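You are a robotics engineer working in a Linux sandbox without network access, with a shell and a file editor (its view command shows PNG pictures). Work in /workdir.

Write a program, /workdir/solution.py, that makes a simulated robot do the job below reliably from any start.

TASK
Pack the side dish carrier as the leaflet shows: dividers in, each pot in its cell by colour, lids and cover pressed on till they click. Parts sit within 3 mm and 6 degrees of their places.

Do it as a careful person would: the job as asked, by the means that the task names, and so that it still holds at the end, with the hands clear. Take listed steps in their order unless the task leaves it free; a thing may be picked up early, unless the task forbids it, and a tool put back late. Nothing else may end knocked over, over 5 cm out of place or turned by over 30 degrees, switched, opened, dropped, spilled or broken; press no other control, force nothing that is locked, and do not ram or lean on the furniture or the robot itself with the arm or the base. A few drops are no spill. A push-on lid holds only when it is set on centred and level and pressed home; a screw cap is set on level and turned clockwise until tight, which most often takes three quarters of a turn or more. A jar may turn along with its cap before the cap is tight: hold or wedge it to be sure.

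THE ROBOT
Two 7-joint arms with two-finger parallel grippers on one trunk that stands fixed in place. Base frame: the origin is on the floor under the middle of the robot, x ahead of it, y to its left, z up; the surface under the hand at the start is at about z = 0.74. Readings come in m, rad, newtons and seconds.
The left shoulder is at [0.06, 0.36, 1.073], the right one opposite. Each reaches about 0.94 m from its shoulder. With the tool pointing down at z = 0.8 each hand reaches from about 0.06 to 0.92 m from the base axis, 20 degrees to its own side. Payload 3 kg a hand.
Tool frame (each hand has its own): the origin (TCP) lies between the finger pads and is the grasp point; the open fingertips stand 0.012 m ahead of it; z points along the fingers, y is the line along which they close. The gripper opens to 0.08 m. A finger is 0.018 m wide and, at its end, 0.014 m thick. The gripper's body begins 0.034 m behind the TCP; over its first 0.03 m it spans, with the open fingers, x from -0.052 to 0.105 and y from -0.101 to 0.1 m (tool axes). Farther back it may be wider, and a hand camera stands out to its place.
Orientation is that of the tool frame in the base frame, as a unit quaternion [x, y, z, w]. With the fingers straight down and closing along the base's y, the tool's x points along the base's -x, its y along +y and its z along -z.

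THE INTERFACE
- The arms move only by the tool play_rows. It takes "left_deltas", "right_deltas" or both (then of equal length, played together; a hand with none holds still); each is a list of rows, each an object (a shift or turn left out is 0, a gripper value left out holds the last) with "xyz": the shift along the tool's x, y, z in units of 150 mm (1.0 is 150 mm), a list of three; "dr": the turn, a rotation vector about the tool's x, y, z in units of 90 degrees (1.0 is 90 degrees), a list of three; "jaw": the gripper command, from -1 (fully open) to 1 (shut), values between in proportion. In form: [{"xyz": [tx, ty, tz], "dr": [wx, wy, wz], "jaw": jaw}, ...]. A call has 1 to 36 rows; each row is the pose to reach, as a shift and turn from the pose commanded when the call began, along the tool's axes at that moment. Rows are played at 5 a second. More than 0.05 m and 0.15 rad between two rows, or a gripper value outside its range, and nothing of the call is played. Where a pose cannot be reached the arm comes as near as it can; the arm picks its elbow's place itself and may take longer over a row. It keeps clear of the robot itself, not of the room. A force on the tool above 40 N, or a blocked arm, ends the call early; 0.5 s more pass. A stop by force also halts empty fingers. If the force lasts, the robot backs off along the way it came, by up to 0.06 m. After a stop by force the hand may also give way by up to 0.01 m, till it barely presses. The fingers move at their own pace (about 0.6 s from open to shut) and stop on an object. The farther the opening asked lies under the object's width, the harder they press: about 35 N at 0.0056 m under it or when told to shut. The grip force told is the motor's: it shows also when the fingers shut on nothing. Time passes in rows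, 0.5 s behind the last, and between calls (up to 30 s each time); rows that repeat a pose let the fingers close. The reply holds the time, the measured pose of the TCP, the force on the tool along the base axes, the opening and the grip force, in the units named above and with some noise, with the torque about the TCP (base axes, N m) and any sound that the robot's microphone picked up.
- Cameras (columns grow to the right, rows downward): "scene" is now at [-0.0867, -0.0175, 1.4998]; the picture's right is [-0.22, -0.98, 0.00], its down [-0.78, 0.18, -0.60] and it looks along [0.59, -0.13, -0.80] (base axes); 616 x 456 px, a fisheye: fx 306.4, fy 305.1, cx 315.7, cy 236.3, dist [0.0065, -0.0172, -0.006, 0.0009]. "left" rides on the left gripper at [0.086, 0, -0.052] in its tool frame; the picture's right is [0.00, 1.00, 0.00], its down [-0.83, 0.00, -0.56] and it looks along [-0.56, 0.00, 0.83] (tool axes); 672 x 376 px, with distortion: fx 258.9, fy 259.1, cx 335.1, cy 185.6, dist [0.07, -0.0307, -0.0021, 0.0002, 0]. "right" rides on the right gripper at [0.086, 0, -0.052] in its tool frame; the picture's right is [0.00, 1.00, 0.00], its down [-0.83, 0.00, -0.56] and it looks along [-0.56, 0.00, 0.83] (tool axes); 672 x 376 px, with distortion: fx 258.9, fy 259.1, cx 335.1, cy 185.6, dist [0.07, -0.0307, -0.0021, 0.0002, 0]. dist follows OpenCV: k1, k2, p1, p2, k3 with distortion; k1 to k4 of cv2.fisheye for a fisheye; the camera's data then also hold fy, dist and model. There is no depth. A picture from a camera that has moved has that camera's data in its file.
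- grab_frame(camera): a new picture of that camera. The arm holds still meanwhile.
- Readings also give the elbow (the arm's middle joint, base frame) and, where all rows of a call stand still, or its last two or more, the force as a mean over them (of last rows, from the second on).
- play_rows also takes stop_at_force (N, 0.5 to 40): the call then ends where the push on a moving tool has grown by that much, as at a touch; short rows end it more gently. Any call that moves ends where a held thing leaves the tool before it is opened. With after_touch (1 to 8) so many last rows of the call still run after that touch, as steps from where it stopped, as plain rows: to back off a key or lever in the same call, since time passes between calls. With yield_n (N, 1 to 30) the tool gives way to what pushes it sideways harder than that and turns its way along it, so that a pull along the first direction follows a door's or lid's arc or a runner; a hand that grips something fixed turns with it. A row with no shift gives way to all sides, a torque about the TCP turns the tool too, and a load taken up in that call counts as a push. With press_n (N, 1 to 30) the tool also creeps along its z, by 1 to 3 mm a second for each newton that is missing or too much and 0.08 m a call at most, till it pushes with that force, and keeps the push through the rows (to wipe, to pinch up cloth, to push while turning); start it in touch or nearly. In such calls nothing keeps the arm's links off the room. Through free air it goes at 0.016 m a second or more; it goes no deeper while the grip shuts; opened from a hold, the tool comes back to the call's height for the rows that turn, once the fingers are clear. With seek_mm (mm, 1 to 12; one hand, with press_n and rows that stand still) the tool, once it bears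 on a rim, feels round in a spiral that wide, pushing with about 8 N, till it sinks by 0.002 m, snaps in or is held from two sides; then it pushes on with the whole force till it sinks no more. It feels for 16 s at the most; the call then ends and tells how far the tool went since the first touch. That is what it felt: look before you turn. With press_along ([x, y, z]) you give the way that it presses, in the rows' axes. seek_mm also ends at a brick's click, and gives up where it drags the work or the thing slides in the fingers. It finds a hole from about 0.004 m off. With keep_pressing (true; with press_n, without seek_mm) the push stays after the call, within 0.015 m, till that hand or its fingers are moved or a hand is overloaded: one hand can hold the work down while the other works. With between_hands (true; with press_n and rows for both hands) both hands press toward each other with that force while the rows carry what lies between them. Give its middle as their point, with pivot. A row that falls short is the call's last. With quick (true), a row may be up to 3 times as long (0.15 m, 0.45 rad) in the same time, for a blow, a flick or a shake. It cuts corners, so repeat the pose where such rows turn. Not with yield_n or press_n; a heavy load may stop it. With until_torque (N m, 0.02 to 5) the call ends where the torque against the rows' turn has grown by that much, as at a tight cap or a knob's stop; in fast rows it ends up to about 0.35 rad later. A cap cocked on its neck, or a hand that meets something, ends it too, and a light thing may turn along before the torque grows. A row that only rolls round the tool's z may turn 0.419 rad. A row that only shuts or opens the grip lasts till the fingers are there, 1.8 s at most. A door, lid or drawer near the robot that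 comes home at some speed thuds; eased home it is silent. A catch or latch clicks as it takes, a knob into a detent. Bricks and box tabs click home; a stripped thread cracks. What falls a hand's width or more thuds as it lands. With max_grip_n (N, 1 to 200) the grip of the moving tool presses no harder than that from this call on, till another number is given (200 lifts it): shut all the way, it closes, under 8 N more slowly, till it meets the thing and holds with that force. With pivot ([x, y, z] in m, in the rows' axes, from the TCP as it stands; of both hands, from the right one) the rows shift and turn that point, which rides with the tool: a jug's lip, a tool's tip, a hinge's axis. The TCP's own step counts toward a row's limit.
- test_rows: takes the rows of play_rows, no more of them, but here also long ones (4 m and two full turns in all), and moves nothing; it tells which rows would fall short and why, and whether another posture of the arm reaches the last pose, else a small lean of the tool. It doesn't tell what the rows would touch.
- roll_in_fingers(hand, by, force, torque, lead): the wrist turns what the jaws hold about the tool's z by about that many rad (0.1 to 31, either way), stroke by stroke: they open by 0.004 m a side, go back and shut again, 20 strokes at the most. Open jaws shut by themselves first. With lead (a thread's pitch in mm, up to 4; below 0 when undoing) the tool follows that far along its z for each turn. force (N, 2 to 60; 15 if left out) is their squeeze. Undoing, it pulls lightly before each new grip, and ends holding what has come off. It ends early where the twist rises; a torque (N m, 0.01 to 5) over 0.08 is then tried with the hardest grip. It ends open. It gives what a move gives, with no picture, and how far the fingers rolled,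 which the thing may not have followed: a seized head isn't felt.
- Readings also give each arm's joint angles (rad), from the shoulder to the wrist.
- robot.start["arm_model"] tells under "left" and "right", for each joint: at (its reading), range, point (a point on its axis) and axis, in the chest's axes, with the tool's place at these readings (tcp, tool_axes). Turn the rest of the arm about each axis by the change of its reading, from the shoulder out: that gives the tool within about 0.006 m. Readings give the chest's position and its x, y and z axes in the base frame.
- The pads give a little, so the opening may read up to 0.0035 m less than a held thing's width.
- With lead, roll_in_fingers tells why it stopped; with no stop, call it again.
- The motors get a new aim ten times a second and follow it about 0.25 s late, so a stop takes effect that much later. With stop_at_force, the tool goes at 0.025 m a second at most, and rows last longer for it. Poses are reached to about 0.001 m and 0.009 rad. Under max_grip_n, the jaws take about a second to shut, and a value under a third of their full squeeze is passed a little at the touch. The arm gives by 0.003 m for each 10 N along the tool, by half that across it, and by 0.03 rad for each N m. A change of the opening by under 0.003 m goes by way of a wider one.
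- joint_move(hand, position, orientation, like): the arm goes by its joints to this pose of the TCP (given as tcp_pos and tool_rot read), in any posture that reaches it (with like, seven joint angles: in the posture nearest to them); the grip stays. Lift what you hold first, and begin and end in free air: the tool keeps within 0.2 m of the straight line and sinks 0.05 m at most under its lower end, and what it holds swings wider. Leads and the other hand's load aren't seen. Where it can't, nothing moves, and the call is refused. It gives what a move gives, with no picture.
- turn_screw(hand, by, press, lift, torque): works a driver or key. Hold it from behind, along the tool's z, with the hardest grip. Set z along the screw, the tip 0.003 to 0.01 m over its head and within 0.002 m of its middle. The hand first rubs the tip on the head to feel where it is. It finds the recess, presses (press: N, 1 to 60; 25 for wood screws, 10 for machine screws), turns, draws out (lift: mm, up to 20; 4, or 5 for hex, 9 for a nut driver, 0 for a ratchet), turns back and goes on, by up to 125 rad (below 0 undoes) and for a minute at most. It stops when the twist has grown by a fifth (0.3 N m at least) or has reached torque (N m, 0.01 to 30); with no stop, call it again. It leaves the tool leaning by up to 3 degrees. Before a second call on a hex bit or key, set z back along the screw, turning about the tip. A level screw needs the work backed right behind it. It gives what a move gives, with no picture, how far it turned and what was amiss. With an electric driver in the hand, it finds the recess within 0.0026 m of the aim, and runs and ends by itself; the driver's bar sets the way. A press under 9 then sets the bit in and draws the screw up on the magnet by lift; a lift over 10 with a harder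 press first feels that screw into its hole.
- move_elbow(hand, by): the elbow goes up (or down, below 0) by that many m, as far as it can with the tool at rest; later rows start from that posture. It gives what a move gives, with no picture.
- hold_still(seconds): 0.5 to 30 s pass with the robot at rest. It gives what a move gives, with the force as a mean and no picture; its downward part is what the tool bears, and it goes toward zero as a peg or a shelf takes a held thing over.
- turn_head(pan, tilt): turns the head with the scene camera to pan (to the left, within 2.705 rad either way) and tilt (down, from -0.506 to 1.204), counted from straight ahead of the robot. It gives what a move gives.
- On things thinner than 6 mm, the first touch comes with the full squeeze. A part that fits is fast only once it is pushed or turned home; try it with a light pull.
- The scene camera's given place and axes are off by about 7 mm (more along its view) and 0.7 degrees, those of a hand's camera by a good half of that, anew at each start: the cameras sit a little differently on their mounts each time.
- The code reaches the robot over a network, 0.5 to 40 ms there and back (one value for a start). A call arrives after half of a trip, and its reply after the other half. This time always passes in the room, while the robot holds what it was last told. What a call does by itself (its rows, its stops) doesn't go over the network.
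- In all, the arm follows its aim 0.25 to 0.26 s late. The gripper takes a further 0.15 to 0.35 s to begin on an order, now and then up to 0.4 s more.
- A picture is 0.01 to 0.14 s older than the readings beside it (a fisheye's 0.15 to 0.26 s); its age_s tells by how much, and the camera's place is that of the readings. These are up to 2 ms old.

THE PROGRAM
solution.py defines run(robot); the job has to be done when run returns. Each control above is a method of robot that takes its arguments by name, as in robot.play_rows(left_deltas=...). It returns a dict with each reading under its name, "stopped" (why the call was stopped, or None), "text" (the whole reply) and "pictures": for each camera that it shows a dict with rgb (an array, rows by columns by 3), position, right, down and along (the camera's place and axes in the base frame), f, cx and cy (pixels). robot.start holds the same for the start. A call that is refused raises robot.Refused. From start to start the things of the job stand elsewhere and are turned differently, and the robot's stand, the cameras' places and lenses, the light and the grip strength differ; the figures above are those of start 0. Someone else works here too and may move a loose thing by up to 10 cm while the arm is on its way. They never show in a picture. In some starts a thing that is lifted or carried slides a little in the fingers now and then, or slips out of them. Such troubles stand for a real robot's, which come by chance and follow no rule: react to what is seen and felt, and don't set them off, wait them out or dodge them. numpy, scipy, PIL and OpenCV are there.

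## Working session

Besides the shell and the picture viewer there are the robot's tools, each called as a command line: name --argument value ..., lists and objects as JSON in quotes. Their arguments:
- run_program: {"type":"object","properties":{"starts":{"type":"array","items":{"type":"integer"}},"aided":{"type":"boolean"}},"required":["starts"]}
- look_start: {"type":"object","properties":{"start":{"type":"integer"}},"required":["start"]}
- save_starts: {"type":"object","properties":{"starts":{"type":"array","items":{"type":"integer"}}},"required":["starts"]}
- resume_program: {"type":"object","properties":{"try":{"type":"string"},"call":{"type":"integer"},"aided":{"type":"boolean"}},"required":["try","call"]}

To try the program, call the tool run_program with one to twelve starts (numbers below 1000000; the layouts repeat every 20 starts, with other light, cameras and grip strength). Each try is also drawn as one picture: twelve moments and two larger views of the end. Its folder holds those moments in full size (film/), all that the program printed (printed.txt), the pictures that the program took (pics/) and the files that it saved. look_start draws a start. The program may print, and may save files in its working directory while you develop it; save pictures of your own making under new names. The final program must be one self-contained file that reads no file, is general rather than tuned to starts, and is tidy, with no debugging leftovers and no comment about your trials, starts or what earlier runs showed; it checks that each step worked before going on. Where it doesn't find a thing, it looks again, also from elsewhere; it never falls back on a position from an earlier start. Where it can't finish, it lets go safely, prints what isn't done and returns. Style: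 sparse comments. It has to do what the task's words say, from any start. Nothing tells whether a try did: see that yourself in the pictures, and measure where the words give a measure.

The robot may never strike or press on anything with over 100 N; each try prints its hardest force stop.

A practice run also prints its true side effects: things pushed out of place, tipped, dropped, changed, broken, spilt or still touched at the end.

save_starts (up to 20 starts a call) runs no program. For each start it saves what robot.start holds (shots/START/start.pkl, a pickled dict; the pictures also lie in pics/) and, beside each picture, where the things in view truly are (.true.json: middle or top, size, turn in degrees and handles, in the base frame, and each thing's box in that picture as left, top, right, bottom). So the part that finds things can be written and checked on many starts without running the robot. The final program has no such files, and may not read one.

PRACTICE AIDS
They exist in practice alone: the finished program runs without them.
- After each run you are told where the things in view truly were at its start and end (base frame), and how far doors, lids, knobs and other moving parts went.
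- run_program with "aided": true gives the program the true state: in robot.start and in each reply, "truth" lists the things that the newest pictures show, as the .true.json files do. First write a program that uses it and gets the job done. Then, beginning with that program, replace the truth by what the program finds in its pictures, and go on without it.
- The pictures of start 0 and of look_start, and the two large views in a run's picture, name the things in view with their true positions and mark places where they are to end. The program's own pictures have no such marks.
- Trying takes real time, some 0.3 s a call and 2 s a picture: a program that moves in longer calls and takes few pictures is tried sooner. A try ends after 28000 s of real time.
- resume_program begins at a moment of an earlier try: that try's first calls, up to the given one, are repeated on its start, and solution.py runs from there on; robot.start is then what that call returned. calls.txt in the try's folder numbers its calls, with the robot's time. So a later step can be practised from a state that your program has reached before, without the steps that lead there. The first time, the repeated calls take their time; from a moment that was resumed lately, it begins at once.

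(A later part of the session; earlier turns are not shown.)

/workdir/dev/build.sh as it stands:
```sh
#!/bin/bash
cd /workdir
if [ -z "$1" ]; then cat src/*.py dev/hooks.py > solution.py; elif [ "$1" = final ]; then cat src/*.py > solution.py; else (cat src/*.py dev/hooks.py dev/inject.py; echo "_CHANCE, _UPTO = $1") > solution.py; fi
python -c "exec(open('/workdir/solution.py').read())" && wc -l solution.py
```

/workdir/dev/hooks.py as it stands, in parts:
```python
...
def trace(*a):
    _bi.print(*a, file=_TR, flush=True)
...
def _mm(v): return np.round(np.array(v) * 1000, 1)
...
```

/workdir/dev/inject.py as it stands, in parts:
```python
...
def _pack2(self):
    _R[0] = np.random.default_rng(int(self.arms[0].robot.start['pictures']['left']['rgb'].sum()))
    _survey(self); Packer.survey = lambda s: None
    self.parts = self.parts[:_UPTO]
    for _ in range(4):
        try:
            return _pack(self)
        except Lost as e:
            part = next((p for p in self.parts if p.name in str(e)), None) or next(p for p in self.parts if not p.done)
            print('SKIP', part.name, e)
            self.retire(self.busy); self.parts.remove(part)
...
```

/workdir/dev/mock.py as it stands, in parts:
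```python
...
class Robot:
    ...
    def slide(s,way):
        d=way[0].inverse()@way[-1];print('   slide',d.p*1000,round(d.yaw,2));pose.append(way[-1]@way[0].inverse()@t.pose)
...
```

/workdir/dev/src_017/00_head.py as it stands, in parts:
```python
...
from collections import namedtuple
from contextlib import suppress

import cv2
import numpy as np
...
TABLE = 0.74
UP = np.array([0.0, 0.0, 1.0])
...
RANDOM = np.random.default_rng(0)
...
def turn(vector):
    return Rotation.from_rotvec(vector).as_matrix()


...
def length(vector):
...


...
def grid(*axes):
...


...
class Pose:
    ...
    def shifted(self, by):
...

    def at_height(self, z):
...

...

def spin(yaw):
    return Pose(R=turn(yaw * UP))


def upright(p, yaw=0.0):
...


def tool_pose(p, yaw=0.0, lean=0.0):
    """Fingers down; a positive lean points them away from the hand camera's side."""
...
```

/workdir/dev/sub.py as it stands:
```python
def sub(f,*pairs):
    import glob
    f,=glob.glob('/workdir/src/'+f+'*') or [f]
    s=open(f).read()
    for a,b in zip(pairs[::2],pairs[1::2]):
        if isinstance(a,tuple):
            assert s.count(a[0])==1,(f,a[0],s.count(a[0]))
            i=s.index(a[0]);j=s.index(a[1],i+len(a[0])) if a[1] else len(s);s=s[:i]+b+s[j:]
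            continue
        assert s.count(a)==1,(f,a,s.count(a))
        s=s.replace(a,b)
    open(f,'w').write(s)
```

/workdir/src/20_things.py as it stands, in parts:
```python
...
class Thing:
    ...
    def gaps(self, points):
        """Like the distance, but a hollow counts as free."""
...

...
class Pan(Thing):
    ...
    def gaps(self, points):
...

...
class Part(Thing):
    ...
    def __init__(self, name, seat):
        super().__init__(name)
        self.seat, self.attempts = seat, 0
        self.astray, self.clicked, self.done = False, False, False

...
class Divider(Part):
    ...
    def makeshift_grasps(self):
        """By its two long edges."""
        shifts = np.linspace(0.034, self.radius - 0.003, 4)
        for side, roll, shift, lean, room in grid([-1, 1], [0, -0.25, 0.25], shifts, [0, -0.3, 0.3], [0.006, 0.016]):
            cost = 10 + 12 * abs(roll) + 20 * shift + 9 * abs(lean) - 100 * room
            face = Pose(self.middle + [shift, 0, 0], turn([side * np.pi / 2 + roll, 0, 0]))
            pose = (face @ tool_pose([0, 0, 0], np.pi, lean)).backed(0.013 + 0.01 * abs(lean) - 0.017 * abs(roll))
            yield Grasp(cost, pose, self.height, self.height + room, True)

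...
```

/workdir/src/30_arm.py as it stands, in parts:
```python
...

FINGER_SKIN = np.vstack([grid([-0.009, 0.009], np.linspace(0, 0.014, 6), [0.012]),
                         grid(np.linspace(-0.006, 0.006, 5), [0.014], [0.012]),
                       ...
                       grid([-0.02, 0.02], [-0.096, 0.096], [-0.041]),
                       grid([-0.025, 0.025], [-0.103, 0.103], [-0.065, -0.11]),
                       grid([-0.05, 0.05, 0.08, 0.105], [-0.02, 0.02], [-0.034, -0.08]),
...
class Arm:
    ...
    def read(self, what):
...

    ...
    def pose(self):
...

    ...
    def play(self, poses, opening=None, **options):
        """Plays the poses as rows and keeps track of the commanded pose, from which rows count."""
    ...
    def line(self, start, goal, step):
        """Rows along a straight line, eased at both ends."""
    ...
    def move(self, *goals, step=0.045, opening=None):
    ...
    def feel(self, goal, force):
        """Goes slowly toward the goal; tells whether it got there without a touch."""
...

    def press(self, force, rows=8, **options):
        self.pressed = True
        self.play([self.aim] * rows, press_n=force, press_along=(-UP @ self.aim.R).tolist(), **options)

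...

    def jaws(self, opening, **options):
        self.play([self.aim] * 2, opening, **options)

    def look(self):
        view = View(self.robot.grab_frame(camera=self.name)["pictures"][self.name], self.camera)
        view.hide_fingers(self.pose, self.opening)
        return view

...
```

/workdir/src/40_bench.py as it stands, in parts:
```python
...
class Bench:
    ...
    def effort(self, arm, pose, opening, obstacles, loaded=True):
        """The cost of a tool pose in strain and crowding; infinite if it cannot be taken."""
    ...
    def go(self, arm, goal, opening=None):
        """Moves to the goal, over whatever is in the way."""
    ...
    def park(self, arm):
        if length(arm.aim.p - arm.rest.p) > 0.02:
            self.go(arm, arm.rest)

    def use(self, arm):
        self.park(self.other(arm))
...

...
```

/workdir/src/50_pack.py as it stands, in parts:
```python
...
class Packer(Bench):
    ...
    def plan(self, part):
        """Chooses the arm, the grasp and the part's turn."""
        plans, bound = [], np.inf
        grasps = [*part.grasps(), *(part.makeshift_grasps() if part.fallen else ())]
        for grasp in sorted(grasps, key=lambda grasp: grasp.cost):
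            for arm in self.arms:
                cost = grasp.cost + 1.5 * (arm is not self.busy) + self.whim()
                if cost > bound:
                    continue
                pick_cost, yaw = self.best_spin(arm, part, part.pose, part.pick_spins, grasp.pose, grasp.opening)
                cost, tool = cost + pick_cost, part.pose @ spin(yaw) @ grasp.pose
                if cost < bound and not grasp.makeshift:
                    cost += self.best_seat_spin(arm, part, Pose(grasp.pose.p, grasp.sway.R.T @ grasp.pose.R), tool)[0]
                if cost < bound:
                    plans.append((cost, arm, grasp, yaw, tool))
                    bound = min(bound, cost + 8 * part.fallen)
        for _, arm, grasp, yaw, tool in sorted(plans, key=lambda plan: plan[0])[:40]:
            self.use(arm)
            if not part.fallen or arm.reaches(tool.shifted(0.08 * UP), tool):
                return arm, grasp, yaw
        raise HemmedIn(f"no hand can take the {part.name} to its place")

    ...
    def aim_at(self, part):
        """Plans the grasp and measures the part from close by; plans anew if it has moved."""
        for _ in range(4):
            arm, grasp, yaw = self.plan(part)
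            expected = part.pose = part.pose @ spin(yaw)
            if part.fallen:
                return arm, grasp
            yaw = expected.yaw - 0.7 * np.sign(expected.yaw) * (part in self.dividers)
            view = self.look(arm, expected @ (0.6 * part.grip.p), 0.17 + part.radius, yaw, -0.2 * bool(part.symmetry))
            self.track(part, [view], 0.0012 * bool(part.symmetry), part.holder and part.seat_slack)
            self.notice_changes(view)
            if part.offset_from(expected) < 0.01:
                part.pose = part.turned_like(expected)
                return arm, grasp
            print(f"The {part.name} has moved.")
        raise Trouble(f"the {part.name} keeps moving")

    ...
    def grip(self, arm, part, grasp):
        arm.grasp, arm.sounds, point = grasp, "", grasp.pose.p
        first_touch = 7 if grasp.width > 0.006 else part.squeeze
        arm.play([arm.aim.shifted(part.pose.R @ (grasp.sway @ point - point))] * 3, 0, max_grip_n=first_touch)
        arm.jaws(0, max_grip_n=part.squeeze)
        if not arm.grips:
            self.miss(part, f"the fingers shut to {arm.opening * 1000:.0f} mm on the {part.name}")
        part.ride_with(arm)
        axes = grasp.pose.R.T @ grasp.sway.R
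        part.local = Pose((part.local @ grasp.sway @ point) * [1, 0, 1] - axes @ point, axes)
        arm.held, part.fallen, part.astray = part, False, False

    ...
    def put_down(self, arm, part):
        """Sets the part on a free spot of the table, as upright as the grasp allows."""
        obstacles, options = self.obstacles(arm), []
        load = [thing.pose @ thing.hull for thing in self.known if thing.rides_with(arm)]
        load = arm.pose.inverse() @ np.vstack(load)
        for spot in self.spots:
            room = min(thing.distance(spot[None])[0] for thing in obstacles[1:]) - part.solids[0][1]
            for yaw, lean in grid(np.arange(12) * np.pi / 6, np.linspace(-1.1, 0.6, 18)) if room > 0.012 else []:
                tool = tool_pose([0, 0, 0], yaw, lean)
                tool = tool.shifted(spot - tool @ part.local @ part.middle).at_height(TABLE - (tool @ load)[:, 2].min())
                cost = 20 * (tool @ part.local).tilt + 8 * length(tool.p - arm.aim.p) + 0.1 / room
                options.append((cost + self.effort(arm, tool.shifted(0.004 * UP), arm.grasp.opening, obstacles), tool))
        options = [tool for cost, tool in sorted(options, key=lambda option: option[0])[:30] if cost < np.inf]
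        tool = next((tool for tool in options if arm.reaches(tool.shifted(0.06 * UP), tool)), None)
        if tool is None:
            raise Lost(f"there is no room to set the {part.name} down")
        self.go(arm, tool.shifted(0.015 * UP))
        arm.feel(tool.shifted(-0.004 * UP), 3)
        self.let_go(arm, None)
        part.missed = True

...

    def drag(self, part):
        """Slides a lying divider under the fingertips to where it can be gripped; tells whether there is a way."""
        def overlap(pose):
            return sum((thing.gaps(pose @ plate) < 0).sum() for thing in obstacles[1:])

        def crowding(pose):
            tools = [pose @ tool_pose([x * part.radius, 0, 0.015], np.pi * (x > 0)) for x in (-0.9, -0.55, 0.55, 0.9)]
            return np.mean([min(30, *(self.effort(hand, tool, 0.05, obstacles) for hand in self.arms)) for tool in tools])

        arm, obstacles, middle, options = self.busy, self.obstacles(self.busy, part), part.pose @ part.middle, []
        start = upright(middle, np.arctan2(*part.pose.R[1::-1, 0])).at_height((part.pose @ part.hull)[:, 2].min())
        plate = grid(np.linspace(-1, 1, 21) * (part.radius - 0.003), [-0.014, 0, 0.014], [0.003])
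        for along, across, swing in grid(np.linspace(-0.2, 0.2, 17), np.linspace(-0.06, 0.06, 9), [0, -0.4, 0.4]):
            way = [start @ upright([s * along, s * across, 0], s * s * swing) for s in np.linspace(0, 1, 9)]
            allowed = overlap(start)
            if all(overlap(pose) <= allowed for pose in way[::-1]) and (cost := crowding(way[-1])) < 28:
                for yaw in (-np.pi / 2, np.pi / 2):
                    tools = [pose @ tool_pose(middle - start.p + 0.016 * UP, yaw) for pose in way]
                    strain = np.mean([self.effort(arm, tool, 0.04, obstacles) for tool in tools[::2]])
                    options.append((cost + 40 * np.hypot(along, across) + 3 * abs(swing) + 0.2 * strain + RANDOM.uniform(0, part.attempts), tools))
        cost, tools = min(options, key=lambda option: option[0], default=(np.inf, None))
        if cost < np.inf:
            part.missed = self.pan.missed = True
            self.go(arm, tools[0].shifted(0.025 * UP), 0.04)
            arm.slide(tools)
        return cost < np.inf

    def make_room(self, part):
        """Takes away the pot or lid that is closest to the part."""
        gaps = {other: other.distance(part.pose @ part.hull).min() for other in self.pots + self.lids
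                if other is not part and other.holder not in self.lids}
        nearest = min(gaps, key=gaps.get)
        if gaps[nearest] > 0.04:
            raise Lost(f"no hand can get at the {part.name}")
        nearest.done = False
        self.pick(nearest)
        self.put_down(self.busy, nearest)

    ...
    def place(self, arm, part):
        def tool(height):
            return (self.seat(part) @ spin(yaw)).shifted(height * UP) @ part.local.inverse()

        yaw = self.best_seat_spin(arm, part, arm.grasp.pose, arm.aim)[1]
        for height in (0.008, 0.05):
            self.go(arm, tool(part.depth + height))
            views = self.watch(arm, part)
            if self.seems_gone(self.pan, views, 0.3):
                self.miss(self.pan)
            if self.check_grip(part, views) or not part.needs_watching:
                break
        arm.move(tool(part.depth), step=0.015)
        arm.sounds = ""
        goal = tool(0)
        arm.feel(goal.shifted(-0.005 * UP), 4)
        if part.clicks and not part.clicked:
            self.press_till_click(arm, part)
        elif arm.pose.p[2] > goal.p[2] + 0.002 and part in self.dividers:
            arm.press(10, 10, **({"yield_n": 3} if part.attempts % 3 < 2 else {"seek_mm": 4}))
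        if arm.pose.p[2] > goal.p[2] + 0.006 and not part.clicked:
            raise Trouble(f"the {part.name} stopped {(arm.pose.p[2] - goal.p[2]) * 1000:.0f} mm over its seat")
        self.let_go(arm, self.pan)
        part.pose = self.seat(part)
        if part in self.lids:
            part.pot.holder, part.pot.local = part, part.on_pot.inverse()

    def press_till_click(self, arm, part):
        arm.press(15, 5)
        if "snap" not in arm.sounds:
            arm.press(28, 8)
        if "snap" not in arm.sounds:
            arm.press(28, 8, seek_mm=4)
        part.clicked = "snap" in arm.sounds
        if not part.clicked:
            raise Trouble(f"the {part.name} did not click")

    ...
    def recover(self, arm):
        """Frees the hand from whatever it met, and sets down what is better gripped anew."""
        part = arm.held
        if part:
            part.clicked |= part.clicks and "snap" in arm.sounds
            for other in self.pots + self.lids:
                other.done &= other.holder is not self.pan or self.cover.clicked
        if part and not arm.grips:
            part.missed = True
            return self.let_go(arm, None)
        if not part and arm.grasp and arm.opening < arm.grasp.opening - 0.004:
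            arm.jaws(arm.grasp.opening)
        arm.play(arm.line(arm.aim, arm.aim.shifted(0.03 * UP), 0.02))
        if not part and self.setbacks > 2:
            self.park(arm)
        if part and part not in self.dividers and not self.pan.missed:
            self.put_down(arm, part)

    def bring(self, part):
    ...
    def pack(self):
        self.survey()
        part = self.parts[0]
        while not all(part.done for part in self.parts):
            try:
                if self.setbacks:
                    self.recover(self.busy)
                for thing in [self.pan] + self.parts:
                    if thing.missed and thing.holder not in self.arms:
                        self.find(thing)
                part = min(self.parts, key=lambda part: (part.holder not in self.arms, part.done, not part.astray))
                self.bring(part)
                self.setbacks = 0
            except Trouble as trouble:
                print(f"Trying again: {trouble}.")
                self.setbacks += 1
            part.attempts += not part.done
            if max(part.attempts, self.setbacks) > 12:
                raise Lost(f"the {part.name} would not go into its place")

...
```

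```bash
cd /workdir/dev && cat > e18.py <<'E'
from sub import sub
sub('00','from contextlib import suppress\n','from contextlib import suppress\nfrom operator import itemgetter\n')
sub('20',
'self.seat, self.attempts = seat, 0','self.seat, self.attempts, self.failed_grasps = seat, 0, []',
'face = Pose(self.middle + [shift, 0, 0], turn(','face = Pose(self.middle + [shift - 0.03 * abs(lean), 0, 0], turn(')
sub('30',
('FINGER_SKIN = ','                       grid([-0.025, 0.025], [-0.103'),
'''FINGER_SKIN = np.vstack([grid(np.linspace(-0.009, 0.009, 5), np.linspace(0, 0.014, 6), [0.012]),
                         np.linspace([0, 0.014, 0.012], [0, 0.017, 0], 5),
                         np.linspace([0, 0.017, 0], [0, 0.028, -0.025], 8)])
HAND_SKIN = np.vstack([grid([-0.025, 0, 0.025], np.linspace(-0.085, 0.085, 41), [-0.036]),
                       grid(np.linspace(-0.02, 0.02, 11), [-0.096, 0.096], [-0.041]),
''',
'''    def look(self):
''','''    def unwind(self):
        """Returns to the posture of the start if the shoulder has wound itself up."""
        if length(self.read("joint angles")[:3]) > 1.4:
            with suppress(self.robot.Refused):
                self.reply = self.robot.joint_move(hand=self.name, position=self.aim.p.tolist(),
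                                                   orientation=Rotation.from_matrix(self.aim.R).as_quat().tolist(),
                                                   like=list(self.robot.start[f"{self.name}_joint angles"]))
                self.aim = self.pose if self.reply["stopped"] else self.aim

    def look(self):
''')
sub('40','''            self.go(arm, arm.rest)
''','''            self.go(arm, arm.rest)
            arm.unwind()
''')
sub('50',
('    def drag(self','    def make_room'),
'''    def ways_out(self, part):
        """Costs and poses of the ways along which a lying divider can slide to where it can be gripped."""
        def overlap(pose):
            return sum((thing.gaps(pose @ plate) < 0).sum() for thing in obstacles)

        def crowding(tool):
            return min(30, *(self.effort(arm, tool, 0.05, obstacles) for arm in self.arms))

        obstacles, lowest = self.obstacles(self.busy, part), (part.pose @ part.hull)[:, 2].min()
        start = upright(part.pose @ part.middle, np.arctan2(part.pose.R[1, 0], part.pose.R[0, 0])).at_height(lowest)
        plate = grid(np.linspace(-1, 1, 21) * (part.radius - 0.003), [-0.014, 0, 0.014], [0.003])
        tools = [tool_pose([x * part.radius, 0, 0.015], np.pi * (x > 0)) for x in (-0.9, -0.55, 0.55, 0.9)]
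        allowed = overlap(start)
        for along, across, swing in grid(np.linspace(-0.2, 0.2, 17), np.linspace(-0.06, 0.06, 9), [0, -0.4, 0.4]):
            way = [start @ upright([s * along, s * across, 0], s * s * swing) for s in np.linspace(0, 1, 9)]
            if all(overlap(pose) <= allowed for pose in way[::-1]):
                cost = np.mean([crowding(way[-1] @ tool) for tool in tools])
                if cost < 28:
                    yield cost + 40 * np.hypot(along, across) + 3 * abs(swing) + RANDOM.uniform(0, part.attempts), way

    def drag(self, part):
        """Slides the part out under the fingertips; tells whether there was a way."""
        for _, way in sorted(self.ways_out(part), key=itemgetter(0)):
            options, height = [], (part.pose @ part.middle)[2] + 0.016
            for arm in self.arms:
                for yaw in (-np.pi / 2, np.pi / 2):
                    tools = [tool_pose(pose.p, pose.yaw + yaw).at_height(height) for pose in way]
                    cost = sum(self.effort(arm, tool, 0.04, self.obstacles(arm, part)) for tool in tools)
                    options.append((cost, arm, tools))
            cost, arm, tools = min(options, key=itemgetter(0))
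            if cost < np.inf:
                self.use(arm)
                self.go(arm, tools[0].shifted(0.025 * UP), 0.04)
                part.missed = self.pan.missed = True
                arm.slide(tools)
                return True
        return False

''',
'''        for _, arm, grasp, yaw, tool in sorted(plans, key=lambda plan: plan[0])[:40]:''','''        for _, arm, grasp, yaw, tool in sorted(plans, key=itemgetter(0))[:40]:''',
'key=lambda option: option[0])[:30]','key=itemgetter(0))[:30]',
'''                if cost < bound:
''','''                if cost < bound and not any(alike(tool, failed) for failed in part.failed_grasps):
''',
'''        if part.fallen:
            self.pan.missed = True
''','''        if part.fallen:
            self.pan.missed = True
            part.failed_grasps.append(tool)
''',
'arm.held, part.fallen, part.astray = part, False, False','arm.held, part.fallen, part.astray, part.failed_grasps = part, False, False, []',
'self.setbacks) > 12','self.setbacks) > 16',
'''        if not part and self.setbacks > 2:
            self.park(arm)
        if part and part not in self.dividers and not self.pan.missed:
            self.put_down(arm, part)
''','''        if self.setbacks > (5 if part else 2):
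            self.park(arm)
        if part and part not in self.dividers and not self.pan.missed:
            self.put_down(arm, part)
''',
'''        nearest.done = False
''','''        nearest.done, part.failed_grasps = False, []
''')
sub('00','''def spin(yaw):''','''def alike(a, b):
    corners = [[0, -0.03, 0], [0, 0.03, 0], [0, 0, -0.04]]
    return length(a @ corners - b @ corners).max() < 0.015


def spin(yaw):''')
E
python e18.py; python mock.py 019s10:26:left_short_divider 019s8:65:right_short_divider 019s8:15:long_divider 019s2:22:left_short_divider; cat >> hooks.py <<'E'
_unw = Arm.unwind
def _unw2(self):
    q = self.read('joint angles'); _unw(self)
    if length(q[:3]) > 1.4: trace('PLAN UNWIND', self.name, q, self.read('joint angles'), self.reply['stopped'], _mm(self.pose.p - self.aim.p))
Arm.unwind = _unw2
E
sed -i "s/default_rng(int(/default_rng(7 + int(/" inject.py; ./build.sh "{'Divider': 1.0}, 3; _LATE = 0"
```

```text
019s10:26:left_short_divider
1725 solution.pyTraceback (most recent call last):
  File "/workdir/dev/mock.py", line 40, in <module>
    try: [P.find(x) for x in P.things if x.missed and x.holder not in P.arms];P.bring(t);g=P.busy.grasp or Grasp(0,0,0,0);print(f'  {P.busy.name} cost {g.cost:.1f} makeshift {g.makeshift} {g.pose and (g.pose.p*1000)} open {g.opening:.3f} done {t.done} {time.time()-t0:.0f}s')
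                                                                              ~~~~~~~^^^
  File "/workdir/src/50_pack.py", line 370, in bring
    self.turn_upright(part)
    ~~~~~~~~~~~~~~~~~^^^^^^
  File "/workdir/src/50_pack.py", line 195, in turn_upright
    self.hand_over(self.busy, part, grasp)
    ~~~~~~~~~~~~~~^^^^^^^^^^^^^^^^^^^^^^^^
  File "/workdir/src/50_pack.py", line 155, in hand_over
    self.go(giver, Pose([0.5, 0, TABLE + 0.19], [np.cross(left, up), left, up]) @ first)
    ~~~~~~~^^^^^^^^^^^^^^^^^^^^^^^^^^^^^^^^^^^^^^^^^^^^^^^^^^^^^^^^^^^^^^^^^^^^^^^^^^^^^
  File "/workdir/src/40_bench.py", line 59, in go
    arm.move(*way, goal, step=0.03 if arm.held else 0.045, opening=opening)
    ~~~~~~~~^^^^^^^^^^^^^^^^^^^^^^^^^^^^^^^^^^^^^^^^^^^^^^^^^^^^^^^^^^^^^^^
  File "/workdir/src/30_arm.py", line 116, in move
    arrived = self.play(poses[:21], opening)
  File "/workdir/src/30_arm.py", line 84, in play
    self.reply = self.robot.play_rows(**{f"{self.name}_deltas": rows}, **options)
                 ~~~~~~~~~~~~~~~~~~~~^^^^^^^^^^^^^^^^^^^^^^^^^^^^^^^^^^^^^^^^^^^^
  File "/workdir/dev/mock.py", line 11, in play_rows
    assert length(d.p)<.05 and length(turn_vector(d.R))<.15
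           ^^^^^^^^^^^^^^^^^^^^^^^^^^^^^^^^^^^^^^^^^^^^^^^^
AssertionError
```

```bash
cd /workdir/dev && python - <<'E'
from sub import sub
sub('30','np.hypot(swing, length(rest)) / 0.14','length(swing * UP + start.R @ rest) / 0.14')
E
python mock.py 019s10:26:left_short_divider 019s8:65:right_short_divider 019s8:15:long_divider 019s2:22:left_short_divider | cut -c1-90 | uniq | head -24; ./build.sh "{'Divider': 1.0}, 3; _LATE = 0"
```

```text
019s10:26:left_short_divider
  right cost 0.0 makeshift False [-50.73   0.    32.  ] open 0.040 done False 0s
  right cost 0.0 makeshift False [-50.73   0.    32.  ] open 0.040 done True 0s
019s8:65:right_short_divider
   Lost('no hand can get at the right short divider') 2s
019s8:15:long_divider
   slide [  0. -25.   0.] 0.0
  right cost 0.0 makeshift False 0 open 0.000 done False 1s
  left cost 0.0 makeshift False [ 6.5  0.  32. ] open 0.040 done False 0s
  left cost 0.0 makeshift False [ 6.5  0.  32. ] open 0.040 done True 0s
019s2:22:left_short_divider
   slide [ -15. -150.    0.] -0.0
  right cost 0.0 makeshift False 0 open 0.000 done False 2s
  left cost 0.0 makeshift False [-39.97   0.    32.  ] open 0.040 done False 0s
  left cost 0.0 makeshift False [-39.97   0.    32.  ] open 0.040 done True 0s
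1725 solution.py
```

```bash
cd /workdir/dev && python - <<'E'
from sub import sub
sub('30',('    def press(self','    def jaws'),
'''    def press(self, force, poses, **options):
        self.pressed = True
        self.play(poses, press_n=force, press_along=(-UP @ self.aim.R).tolist(), **options)

    def slide(self, way):
        """Presses on what lies under the first pose and takes it along the way."""
        self.feel(way[0].at_height(TABLE + 0.008), 3)
        self.press(12, [self.aim] * 8)
        way = [pose.at_height(self.aim.p[2]) for pose in way]
        self.press(12, [pose for start, end in zip(way, way[1:]) for pose in self.line(start, end, 0.03)])
        self.move(self.aim.shifted(0.03 * UP), step=0.02)

''')
sub('50','arm.press(10, 10, ','arm.press(10, [arm.aim] * 10, ',
('        arm.press(15, 5)','        part.clicked = "snap"'),
'''        for force, rows, options in ((15, 5, {}), (28, 8, {}), (28, 8, {"seek_mm": 4})):
            arm.press(force, [arm.aim] * rows, **options)
            if "snap" in arm.sounds:
                break
''',
'''                for yaw in (-np.pi / 2, np.pi / 2):
                    tools = [tool_pose(pose.p, pose.yaw + yaw).at_height(height) for pose in way]
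''','''                for yaw, lean in grid([-np.pi / 2, np.pi / 2], [0, 0.35]):
                    tools = [tool_pose(pose.p, pose.yaw + yaw, lean).at_height(height + 0.01 * lean) for pose in way]
''','options.append((cost, arm, tools))','options.append((cost + 50 * lean, arm, tools))')
E
python mock.py 019s8:65:right_short_divider 019s8:15:long_divider | cut -c1-90 | uniq | head -8; ./build.sh "{'Divider': 1.0}, 3; _LATE = 0"
```

```text
019s8:65:right_short_divider
   slide [  42.27 -175.    -15.43] -0.38
  right cost 0.0 makeshift False 0 open 0.000 done False 2s
   slide [30. -0.  0.] -0.0
  right cost 0.0 makeshift False 0 open 0.000 done False 2s
   slide [0. 0. 0.] -0.0
  right cost 0.0 makeshift False 0 open 0.000 done False 2s
   slide [0. 0. 0.] -0.0
1724 solution.py
```

run_program --starts '[8,10,4,16,18]' --aided true

```text
start 8: the program ran to its end; ended at 284 s after 138 calls; force stops 0; side effects: none; picture: runs/020_start8/film.png
truly, at the start (base frame, m): carrier pan middle [0.505, -0.02, 0.753], turned -90.0 degrees; long divider middle [0.687, -0.03, 0.762], turned -89.0 degrees; short divider middle [0.627, -0.031, 0.762], turned -89.0 degrees; short divider middle [0.657, -0.031, 0.762], turned -89.0 degrees; kimchi pot middle [0.345, 0.214, 0.763], turned -169.0 degrees; spinach pot middle [0.658, 0.15, 0.763], turned 0.0 degrees; pickled radish pot middle [0.631, 0.231, 0.763], turned 119.0 degrees; black bean pot middle [0.421, 0.151, 0.763], turned -174.0 degrees; bean sprout pot middle [0.631, 0.362, 0.763], turned -20.0 degrees; seaweed pot middle [0.53, 0.211, 0.763], turned 146.0 degrees; pot lid middle [0.324, 0.088, 0.751], turned 67.0 degrees; pot lid middle [0.355, -0.009, 0.751], turned 113.0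 degrees; pot lid middle [0.352, -0.147, 0.751], turned 81.0 degrees; pot lid middle [0.439, -0.196, 0.751], turned 83.0 degrees; pot lid middle [0.549, -0.196, 0.751], turned 93.0 degrees; pot lid middle [0.694, -0.198, 0.751], turned -82.0 degrees
truly, at the end (base frame, m): carrier pan middle [0.505, -0.022, 0.753], turned -90.0 degrees; long divider middle [0.505, -0.022, 0.761], turned -90.0 degrees; short divider middle [0.505, 0.011, 0.761], turned -180.0 degrees; short divider middle [0.505, -0.056, 0.761], turned -180.0 degrees; kimchi pot middle [0.345, 0.214, 0.763], turned -169.0 degrees; spinach pot middle [0.658, 0.15, 0.763], turned 0.0 degrees; pickled radish pot middle [0.631, 0.231, 0.763], turned 119.0 degrees; black bean pot middle [0.421, 0.151, 0.763], turned -174.0 degrees; bean sprout pot middle [0.631, 0.362, 0.763], turned -20.0 degrees; seaweed pot middle [0.53, 0.211, 0.763], turned 146.0 degrees; pot lid middle [0.324, 0.088, 0.751], turned 67.0 degrees; pot lid middle [0.355, -0.009, 0.751], turned 113.0 degrees; pot lid middle [0.352, -0.147, 0.751], turned 81.0 degrees; pot lid middle [0.439, -0.196, 0.751], turned 83.0 degrees; pot lid middle [0.549, -0.196, 0.751], turned 93.0 degrees; pot lid middle [0.694, -0.198, 0.751], turned -82.0 degrees
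Trying again: the long divider has left the fingers.
Trying again: the left short divider has left the fingers.
Trying again: the right short divider has left the fingers.
The carrier is packed.

start 10: the program ran to its end; ended at 679 s after 354 calls; force stops 0; side effects: none; picture: runs/020_start10/film.png
truly, at the start (base frame, m): carrier pan middle [0.611, -0.132, 0.753], turned -86.0 degrees; long divider middle [0.788, -0.126, 0.762], turned -87.0 degrees; short divider middle [0.728, -0.129, 0.762], turned -87.0 degrees; short divider middle [0.758, -0.127, 0.762], turned -87.0 degrees; kimchi pot middle [0.455, 0.122, 0.763], turned -87.0 degrees; spinach pot middle [0.754, 0.086, 0.763], turned -95.0 degrees; pickled radish pot middle [0.573, 0.214, 0.763], turned -96.0 degrees; black bean pot middle [0.54, 0.069, 0.763], turned -60.0 degrees; bean sprout pot middle [0.745, 0.273, 0.763], turned -87.0 degrees; seaweed pot middle [0.66, 0.068, 0.763], turned -172.0 degrees; pot lid middle [0.459, -0.026, 0.751], turned 78.0 degrees; pot lid middle [0.445, -0.106, 0.751], turned 89.0 degrees; pot lid middle [0.451, -0.251, 0.751], turned 107.0 degrees; pot lid middle [0.534, -0.303, 0.751], turned 87.0 degrees; pot lid middle [0.623, -0.299, 0.751], turned 74.0 degrees; pot lid middle [0.709, -0.296, 0.751], turned 90.0 degrees
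truly, at the end (base frame, m): carrier pan middle [0.611, -0.132, 0.753], turned -86.0 degrees; long divider middle [0.611, -0.132, 0.761], turned -86.0 degrees; short divider middle [0.608, -0.097, 0.761], turned 4.0 degrees; short divider middle [0.614, -0.166, 0.761], turned 4.0 degrees; kimchi pot middle [0.455, 0.122, 0.763], turned -87.0 degrees; spinach pot middle [0.754, 0.086, 0.763], turned -95.0 degrees; pickled radish pot middle [0.573, 0.214, 0.763], turned -96.0 degrees; black bean pot middle [0.54, 0.069, 0.763], turned -60.0 degrees; bean sprout pot middle [0.745, 0.273, 0.763], turned -87.0 degrees; seaweed pot middle [0.66, 0.068, 0.763], turned -172.0 degrees; pot lid middle [0.459, -0.026, 0.751], turned 78.0 degrees; pot lid middle [0.445, -0.106, 0.751], turned 89.0 degrees; pot lid middle [0.451, -0.251, 0.751], turned 107.0 degrees; pot lid middle [0.534, -0.303, 0.751], turned 87.0 degrees; pot lid middle [0.617, -0.299, 0.751], turned 70.0 degrees; pot lid middle [0.673, -0.314, 0.751], turned 88.0 degrees
Trying again: the long divider has left the fingers.
Trying again: the left short divider has left the fingers.
Trying again: the hand met something on its way down to the left short divider.
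Trying again: the fingers shut to 10 mm on the left short divider.
Trying again: the fingers shut to 0 mm on the left short divider.
Trying again: the hand met something on its way down to the left short divider.
Trying again: the hand met something on its way down to the left short divider.
Trying again: the hand met something on its way down to the left short divider.
Trying again: the hand met something on its way down to the left short divider.
The left short divider sits 28 mm off in the fingers.
The left short divider sits 4 mm off in the fingers.
The right short divider has moved.
Trying again: the right short divider is not between the fingers.
Trying again: the right short divider has left the fingers.
The carrier is packed.

start 4: the program ran to its end; ended at 513 s after 251 calls; force stops 0; side effects: none; picture: runs/020_start4/film.png
truly, at the start (base frame, m): carrier pan middle [0.455, 0.03, 0.753], turned -90.0 degrees; long divider middle [0.644, 0.05, 0.762], turned -78.0 degrees; short divider middle [0.585, 0.037, 0.762], turned -78.0 degrees; short divider middle [0.614, 0.044, 0.762], turned -78.0 degrees; kimchi pot middle [0.318, 0.348, 0.763], turned 81.0 degrees; spinach pot middle [0.561, 0.273, 0.763], turned 16.0 degrees; pickled radish pot middle [0.454, 0.298, 0.763], turned -62.0 degrees; black bean pot middle [0.351, 0.224, 0.763], turned 158.0 degrees; bean sprout pot middle [0.456, 0.42, 0.763], turned 73.0 degrees; seaweed pot middle [0.458, 0.204, 0.763], turned -57.0 degrees; pot lid middle [0.313, 0.114, 0.751], turned -179.0 degrees; pot lid middle [0.328, 0.036, 0.751], turned 98.0 degrees; pot lid middle [0.317, -0.064, 0.751], turned -85.0 degrees; pot lid middle [0.311, -0.16, 0.751], turned 74.0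 degrees; pot lid middle [0.419, -0.157, 0.751], turned 80.0 degrees; pot lid middle [0.625, -0.099, 0.751], turned -98.0 degrees
truly, at the end (base frame, m): carrier pan middle [0.455, 0.03, 0.753], turned -90.0 degrees; long divider middle [0.455, 0.03, 0.761], turned -90.0 degrees; short divider middle [0.456, -0.004, 0.761], turned 180.0 degrees; short divider middle [0.455, 0.064, 0.761], turned 0.0 degrees; kimchi pot middle [0.318, 0.348, 0.763], turned 81.0 degrees; spinach pot middle [0.561, 0.273, 0.763], turned 16.0 degrees; pickled radish pot middle [0.454, 0.298, 0.763], turned -62.0 degrees; black bean pot middle [0.351, 0.224, 0.763], turned 158.0 degrees; bean sprout pot middle [0.456, 0.42, 0.763], turned 73.0 degrees; seaweed pot middle [0.458, 0.204, 0.763], turned -57.0 degrees; pot lid middle [0.313, 0.114, 0.751], turned -179.0 degrees; pot lid middle [0.328, 0.036, 0.751], turned 98.0 degrees; pot lid middle [0.317, -0.064, 0.751], turned -85.0 degrees; pot lid middle [0.311, -0.16, 0.751], turned 74.0 degrees; pot lid middle [0.419, -0.157, 0.751], turned 80.0 degrees; pot lid middle [0.625, -0.099, 0.751], turned -98.0 degrees
Trying again: the long divider has left the fingers.
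Trying again: the left short divider has left the fingers.
Trying again: the hand met something on its way down to the left short divider.
Trying again: the right short divider is not where it was.
Trying again: the right short divider has left the fingers.
The carrier is packed.

start 16: the program ran to its end; ended at 454 s after 222 calls; force stops 0; side effects: none; picture: runs/020_start16/film.png
truly, at the start (base frame, m): carrier pan middle [0.605, -0.02, 0.753], turned -90.0 degrees; long divider middle [0.804, -0.066, 0.762], turned -84.0 degrees; short divider middle [0.744, -0.073, 0.762], turned -84.0 degrees; short divider middle [0.774, -0.07, 0.762], turned -84.0 degrees; kimchi pot middle [0.531, 0.366, 0.763], turned 173.0 degrees; spinach pot middle [0.746, 0.103, 0.763], turned 60.0 degrees; pickled radish pot middle [0.722, 0.344, 0.763], turned -23.0 degrees; black bean pot middle [0.498, 0.202, 0.763], turned -122.0 degrees; bean sprout pot middle [0.596, 0.263, 0.763], turned 173.0 degrees; seaweed pot middle [0.644, 0.145, 0.763], turned -12.0 degrees; pot lid middle [0.454, 0.109, 0.751], turned 77.0 degrees; pot lid middle [0.445, -0.025, 0.751], turned 86.0 degrees; pot lid middle [0.44, -0.125, 0.751], turned -151.0 degrees; pot lid middle [0.544, -0.202, 0.751], turned 88.0 degrees; pot lid middle [0.639, -0.183, 0.751], turned 112.0 degrees; pot lid middle [0.732, -0.234, 0.751], turned 88.0 degrees
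truly, at the end (base frame, m): carrier pan middle [0.602, -0.029, 0.753], turned -92.0 degrees; long divider middle [0.601, -0.029, 0.761], turned -92.0 degrees; short divider middle [0.603, 0.005, 0.761], turned 178.0 degrees; short divider middle [0.6, -0.062, 0.761], turned 178.0 degrees; kimchi pot middle [0.531, 0.366, 0.763], turned 173.0 degrees; spinach pot middle [0.746, 0.103, 0.763], turned 60.0 degrees; pickled radish pot middle [0.722, 0.344, 0.763], turned -23.0 degrees; black bean pot middle [0.498, 0.202, 0.763], turned -122.0 degrees; bean sprout pot middle [0.596, 0.263, 0.763], turned 173.0 degrees; seaweed pot middle [0.644, 0.145, 0.763], turned -12.0 degrees; pot lid middle [0.454, 0.109, 0.751], turned 77.0 degrees; pot lid middle [0.445, -0.025, 0.751], turned 86.0 degrees; pot lid middle [0.44, -0.125, 0.751], turned -151.0 degrees; pot lid middle [0.544, -0.202, 0.751], turned 88.0 degrees; pot lid middle [0.639, -0.183, 0.751], turned 112.0 degrees; pot lid middle [0.732, -0.234, 0.751], turned 88.0 degrees
Trying again: the long divider has left the fingers.
Trying again: the left short divider has left the fingers.
Trying again: the fingers shut to 0 mm on the left short divider.
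Trying again: the fingers shut to 0 mm on the left short divider.
Trying again: the left arm did not arrive (out of reach).
Trying again: the right short divider has left the fingers.
The carrier is packed.

start 18: the program ran to its end; ended at 472 s after 254 calls; force stops 1, the hardest at 40 N; side effects: none; picture: runs/020_start18/film.png
truly, at the start (base frame, m): carrier pan middle [0.593, -0.12, 0.753], turned -92.0 degrees; long divider middle [0.809, -0.104, 0.762], turned -91.0 degrees; short divider middle [0.749, -0.103, 0.762], turned -91.0 degrees; short divider middle [0.779, -0.103, 0.762], turned -91.0 degrees; kimchi pot middle [0.5, 0.206, 0.763], turned -113.0 degrees; spinach pot middle [0.746, 0.035, 0.763], turned 68.0 degrees; pickled radish pot middle [0.577, 0.287, 0.763], turned 77.0 degrees; black bean pot middle [0.507, 0.095, 0.763], turned -176.0 degrees; bean sprout pot middle [0.721, 0.137, 0.763], turned -134.0 degrees; seaweed pot middle [0.644, 0.034, 0.763], turned 2.0 degrees; pot lid middle [0.456, -0.009, 0.751], turned 69.0 degrees; pot lid middle [0.454, -0.133, 0.751], turned 86.0 degrees; pot lid middle [0.458, -0.216, 0.751], turned 99.0 degrees; pot lid middle [0.54, -0.318, 0.751], turned 75.0 degrees; pot lid middle [0.639, -0.316, 0.751], turned 101.0 degrees; pot lid middle [0.746, -0.235, 0.751], turned 119.0 degrees
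truly, at the end (base frame, m): carrier pan middle [0.592, -0.122, 0.753], turned -92.0 degrees; long divider middle [0.592, -0.122, 0.761], turned -93.0 degrees; short divider middle [0.594, -0.088, 0.761], turned -2.0 degrees; short divider middle [0.59, -0.156, 0.761], turned 178.0 degrees; kimchi pot middle [0.5, 0.206, 0.763], turned -113.0 degrees; spinach pot middle [0.746, 0.035, 0.763], turned 68.0 degrees; pickled radish pot middle [0.577, 0.287, 0.763], turned 77.0 degrees; black bean pot middle [0.507, 0.095, 0.763], turned -176.0 degrees; bean sprout pot middle [0.721, 0.137, 0.763], turned -134.0 degrees; seaweed pot middle [0.644, 0.034, 0.763], turned 2.0 degrees; pot lid middle [0.456, -0.009, 0.751], turned 69.0 degrees; pot lid middle [0.454, -0.133, 0.751], turned 86.0 degrees; pot lid middle [0.458, -0.216, 0.751], turned 99.0 degrees; pot lid middle [0.54, -0.318, 0.751], turned 75.0 degrees; pot lid middle [0.639, -0.316, 0.751], turned 101.0 degrees; pot lid middle [0.746, -0.235, 0.751], turned 119.0 degrees
Trying again: the long divider has left the fingers.
Trying again: the left short divider has left the fingers.
Trying again: the left arm did not arrive (out of reach).
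Trying again: the left arm did not arrive (out of reach).
Trying again: the left arm did not arrive (out of reach).
Trying again: the left arm did not arrive (out of reach).
Trying again: the left arm did not arrive (out of reach).
Trying again: the left arm did not arrive (out of reach).
The left short divider sits 13 mm off in the fingers.
The right short divider has moved.
Trying again: the right short divider has left the fingers.
The carrier is packed.
```

```bash
cd /workdir/dev && grep -h UNWIND ../runs/020*/trace.txt | sed 's/  */ /g' | cut -c1-170 | head -5; grep -B7 -m1 'did not arrive' ../runs/020_start18/trace.txt | sed 's/  */ /g; s/ e\[.*F\[/ F[/; s/hand out of reach, approached as far as the arm can//' | cut -c1-260; grep -B1 'did not arrive' ../runs/020_start1[68]/trace.txt -h | grep '#' | sed 's/  */ /g; s/ e\[.*as the arm can//' | cut -c1-200; grep -h 'stopped in' ../runs/020_start18/trace.txt | sed 's/  */ /g' | cut -c1-220
```

```text
PLAN UNWIND right [-1.162 -0.648 0.588 2.672 0.398 1.068 -1.578] [ 0.353 -0.808 -0.838 2.651 -0.62 1.18 -0.735] None [0.2 0.3 0.1]
PLAN UNWIND right [-1.276 -0.7 0.689 2.667 0.48 1.098 -1.642] [ 0.353 -0.806 -0.84 2.648 -0.621 1.183 -0.738] None [ 0.3 -0.5 0.3]
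PLAN UNWIND right [-2.599 0.981 2.168 2.623 -0.791 1.314 -0.59 ] [ 0.361 -0.801 -0.845 2.642 -0.618 1.182 -0.737] None [0.5 0.1 0.1]
PLAN UNWIND right [ 0.616 -1.082 -1.016 2.611 -0.866 1.4 -0.532] [ 0.354 -0.806 -0.845 2.646 -0.625 1.182 -0.74 ] None [ 0.1 -0.1 -0.3]
PLAN UNWIND right [ 0.834 -1.414 -1.075 2.574 -1.066 1.693 -0.361] [ 0.354 -0.803 -0.84 2.648 -0.623 1.176 -0.737] None [ 0.3 0.3 -0.3]
 #161 t320.6 l n3 [0.5373 0.0219 0.953 ] y-3.13 F[-0.1, -0.6, 1.4] w0.0023 {'max_grip_n': 30} {'stops so far': '1, the hardest at 40 N'} | [2.314, -0.838, -1.817, 2.34, -0.225, 0.267, -2.651]
 #162 t321.6 l n2 [0.5373 0.0219 0.953 ] y-3.13 F[0.6, -0.7, 0.1] w0.0023 {'max_grip_n': 30} {'stops so far': '1, the hardest at 40 N'} | [2.314, -0.838, -1.817, 2.34, -0.225, 0.267, -2.651]
 #163 t323.2 r n2 [0.4467 0.0018 0.9515] y0.01 F[0.4, 0.1, 0.2] w0.0799 {'stops so far': '1, the hardest at 40 N'} | [0.541, 0.052, 0.133, 2.435, 1.415, 0.588, -0.548]
 #164 t324.8 r n5 [ 0.4465 -0.0844 1.0358] y0.00 F[-0.1, -0.8, 0.5] w0.0799 {'stops so far': '1, the hardest at 40 N'} | [0.48, -0.26, -0.019, 2.566, 1.103, 0.782, -0.346]
 #165 t327.9 r n13 [ 0.3702 -0.5473 1.0412] y0.69 F[-0.1, 0.6, -0.9] w0.0799 {'stops so far': '1, the hardest at 40 N'} | [-0.119, -0.59, -0.41, 2.677, -0.262, 1.031, -1.025]
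 #166 t330.0 l n8 [0.5369 0.022 0.954 ] y-3.13 F[0.0, 0.2, 0.4] w0.0023 {'stops so far': '1, the hardest at 40 N'} | [2.737, -0.51, -2.042, 2.033, -0.567, 0.944, -2.138]
 #167 t331.8 l n8 [ 0.6093 -0.055 0.9546] y-2.87 F[0.5, 0.2, -1.0] w0.0023 {'left ': 'row 5 (row 5: joint 1 at its end (1 is at the shoulder); short by 0.011 m and 0.035 rad)', 'stops so far': '1, the hardest at 40 N'} | [2.855, -1.311, -1.606, 1.559, -1.382, 
PRINT Trying again: the left arm did not arrive (out of reach).
 #145 t290.8 l n21 [ 0.7535 -0.1253 0.9587] y-2.95': 'row 5 (row 5: the arm is stretched; short by 0.003 m and 0.14 rad)'} | [0.555, 1.232, 0.379, 0.483, -0.63, 1.267, -2.162]
 #167 t331.8 l n8 [ 0.6093 -0.055 0.9546] y-2.87': 'row 5 (row 5: joint 1 at its end (1 is at the shoulder); short by 0.011 m and 0.035 rad)', 'stops so far': '1, the hardest at 40 N'} | [2.855, -1.31
 #169 t333.4 l n4 [ 0.6114 -0.054 0.968 ] y-2.87': 'row 1 (row 1: joint 1 at its end (1 is at the shoulder); short by 0.01 m and 0.035 rad)', 'stops so far': '1, the hardest at 40 N'} | [2.857, -1.295
 #171 t335.0 l n6 [ 0.6117 -0.054 0.9811] y-2.85': 'row 1 (row 1: joint 1 at its end (1 is at the shoulder); short by 0.004 m and 0.052 rad)', 'stops so far': '1, the hardest at 40 N'} | [2.859, -1.28
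 #173 t336.7 l n5 [ 0.6128 -0.0526 0.9939] y-2.85': 'row 1 (row 1: joint 1 at its end (1 is at the shoulder); short by 0.01 m and 0.035 rad)', 'stops so far': '1, the hardest at 40 N'} | [2.861, -1.26
 #175 t338.7 l n6 [ 0.6097 -0.0551 1.011 ] y-2.83': 'row 2 (row 2: joint 1 at its end (1 is at the shoulder); short by 0.026 m and 0.087 rad)', 'stops so far': '1, the hardest at 40 N'} | [2.855, -1.2
 #177 t340.3 l n7 [ 0.6117 -0.0542 1.024 ] y-2.82': 'row 1 (row 1: joint 1 at its end (1 is at the shoulder); short by 0.008 m and 0.017 rad)', 'stops so far': '1, the hardest at 40 N'} | [2.857, -1.2
 #103 t197.4 r n24 [ 0.7117 -0.1471 0.7576] y-0.09 e[19.4 78.2 -1.7] [ 12 -13 331] F[0.6, -0.9, 1.3] w0.0403 {'press_n': 12} stopped in row 12 (right hand): the force on the tool passed its limit at 40 N (the readings ar
 #247 t460.6 r n10 [ 0.5724 -0.1561 0.7798] y-0.04 e[-2.6 -2.4 -3.1] [10 -8 -1] F[0.5, 1.1, 0.9] w0.0023 {'press_n': 10, 'seek_mm': 4} stopped in row 10 (right hand): it sank and bears again, or is held from two sides; t
```

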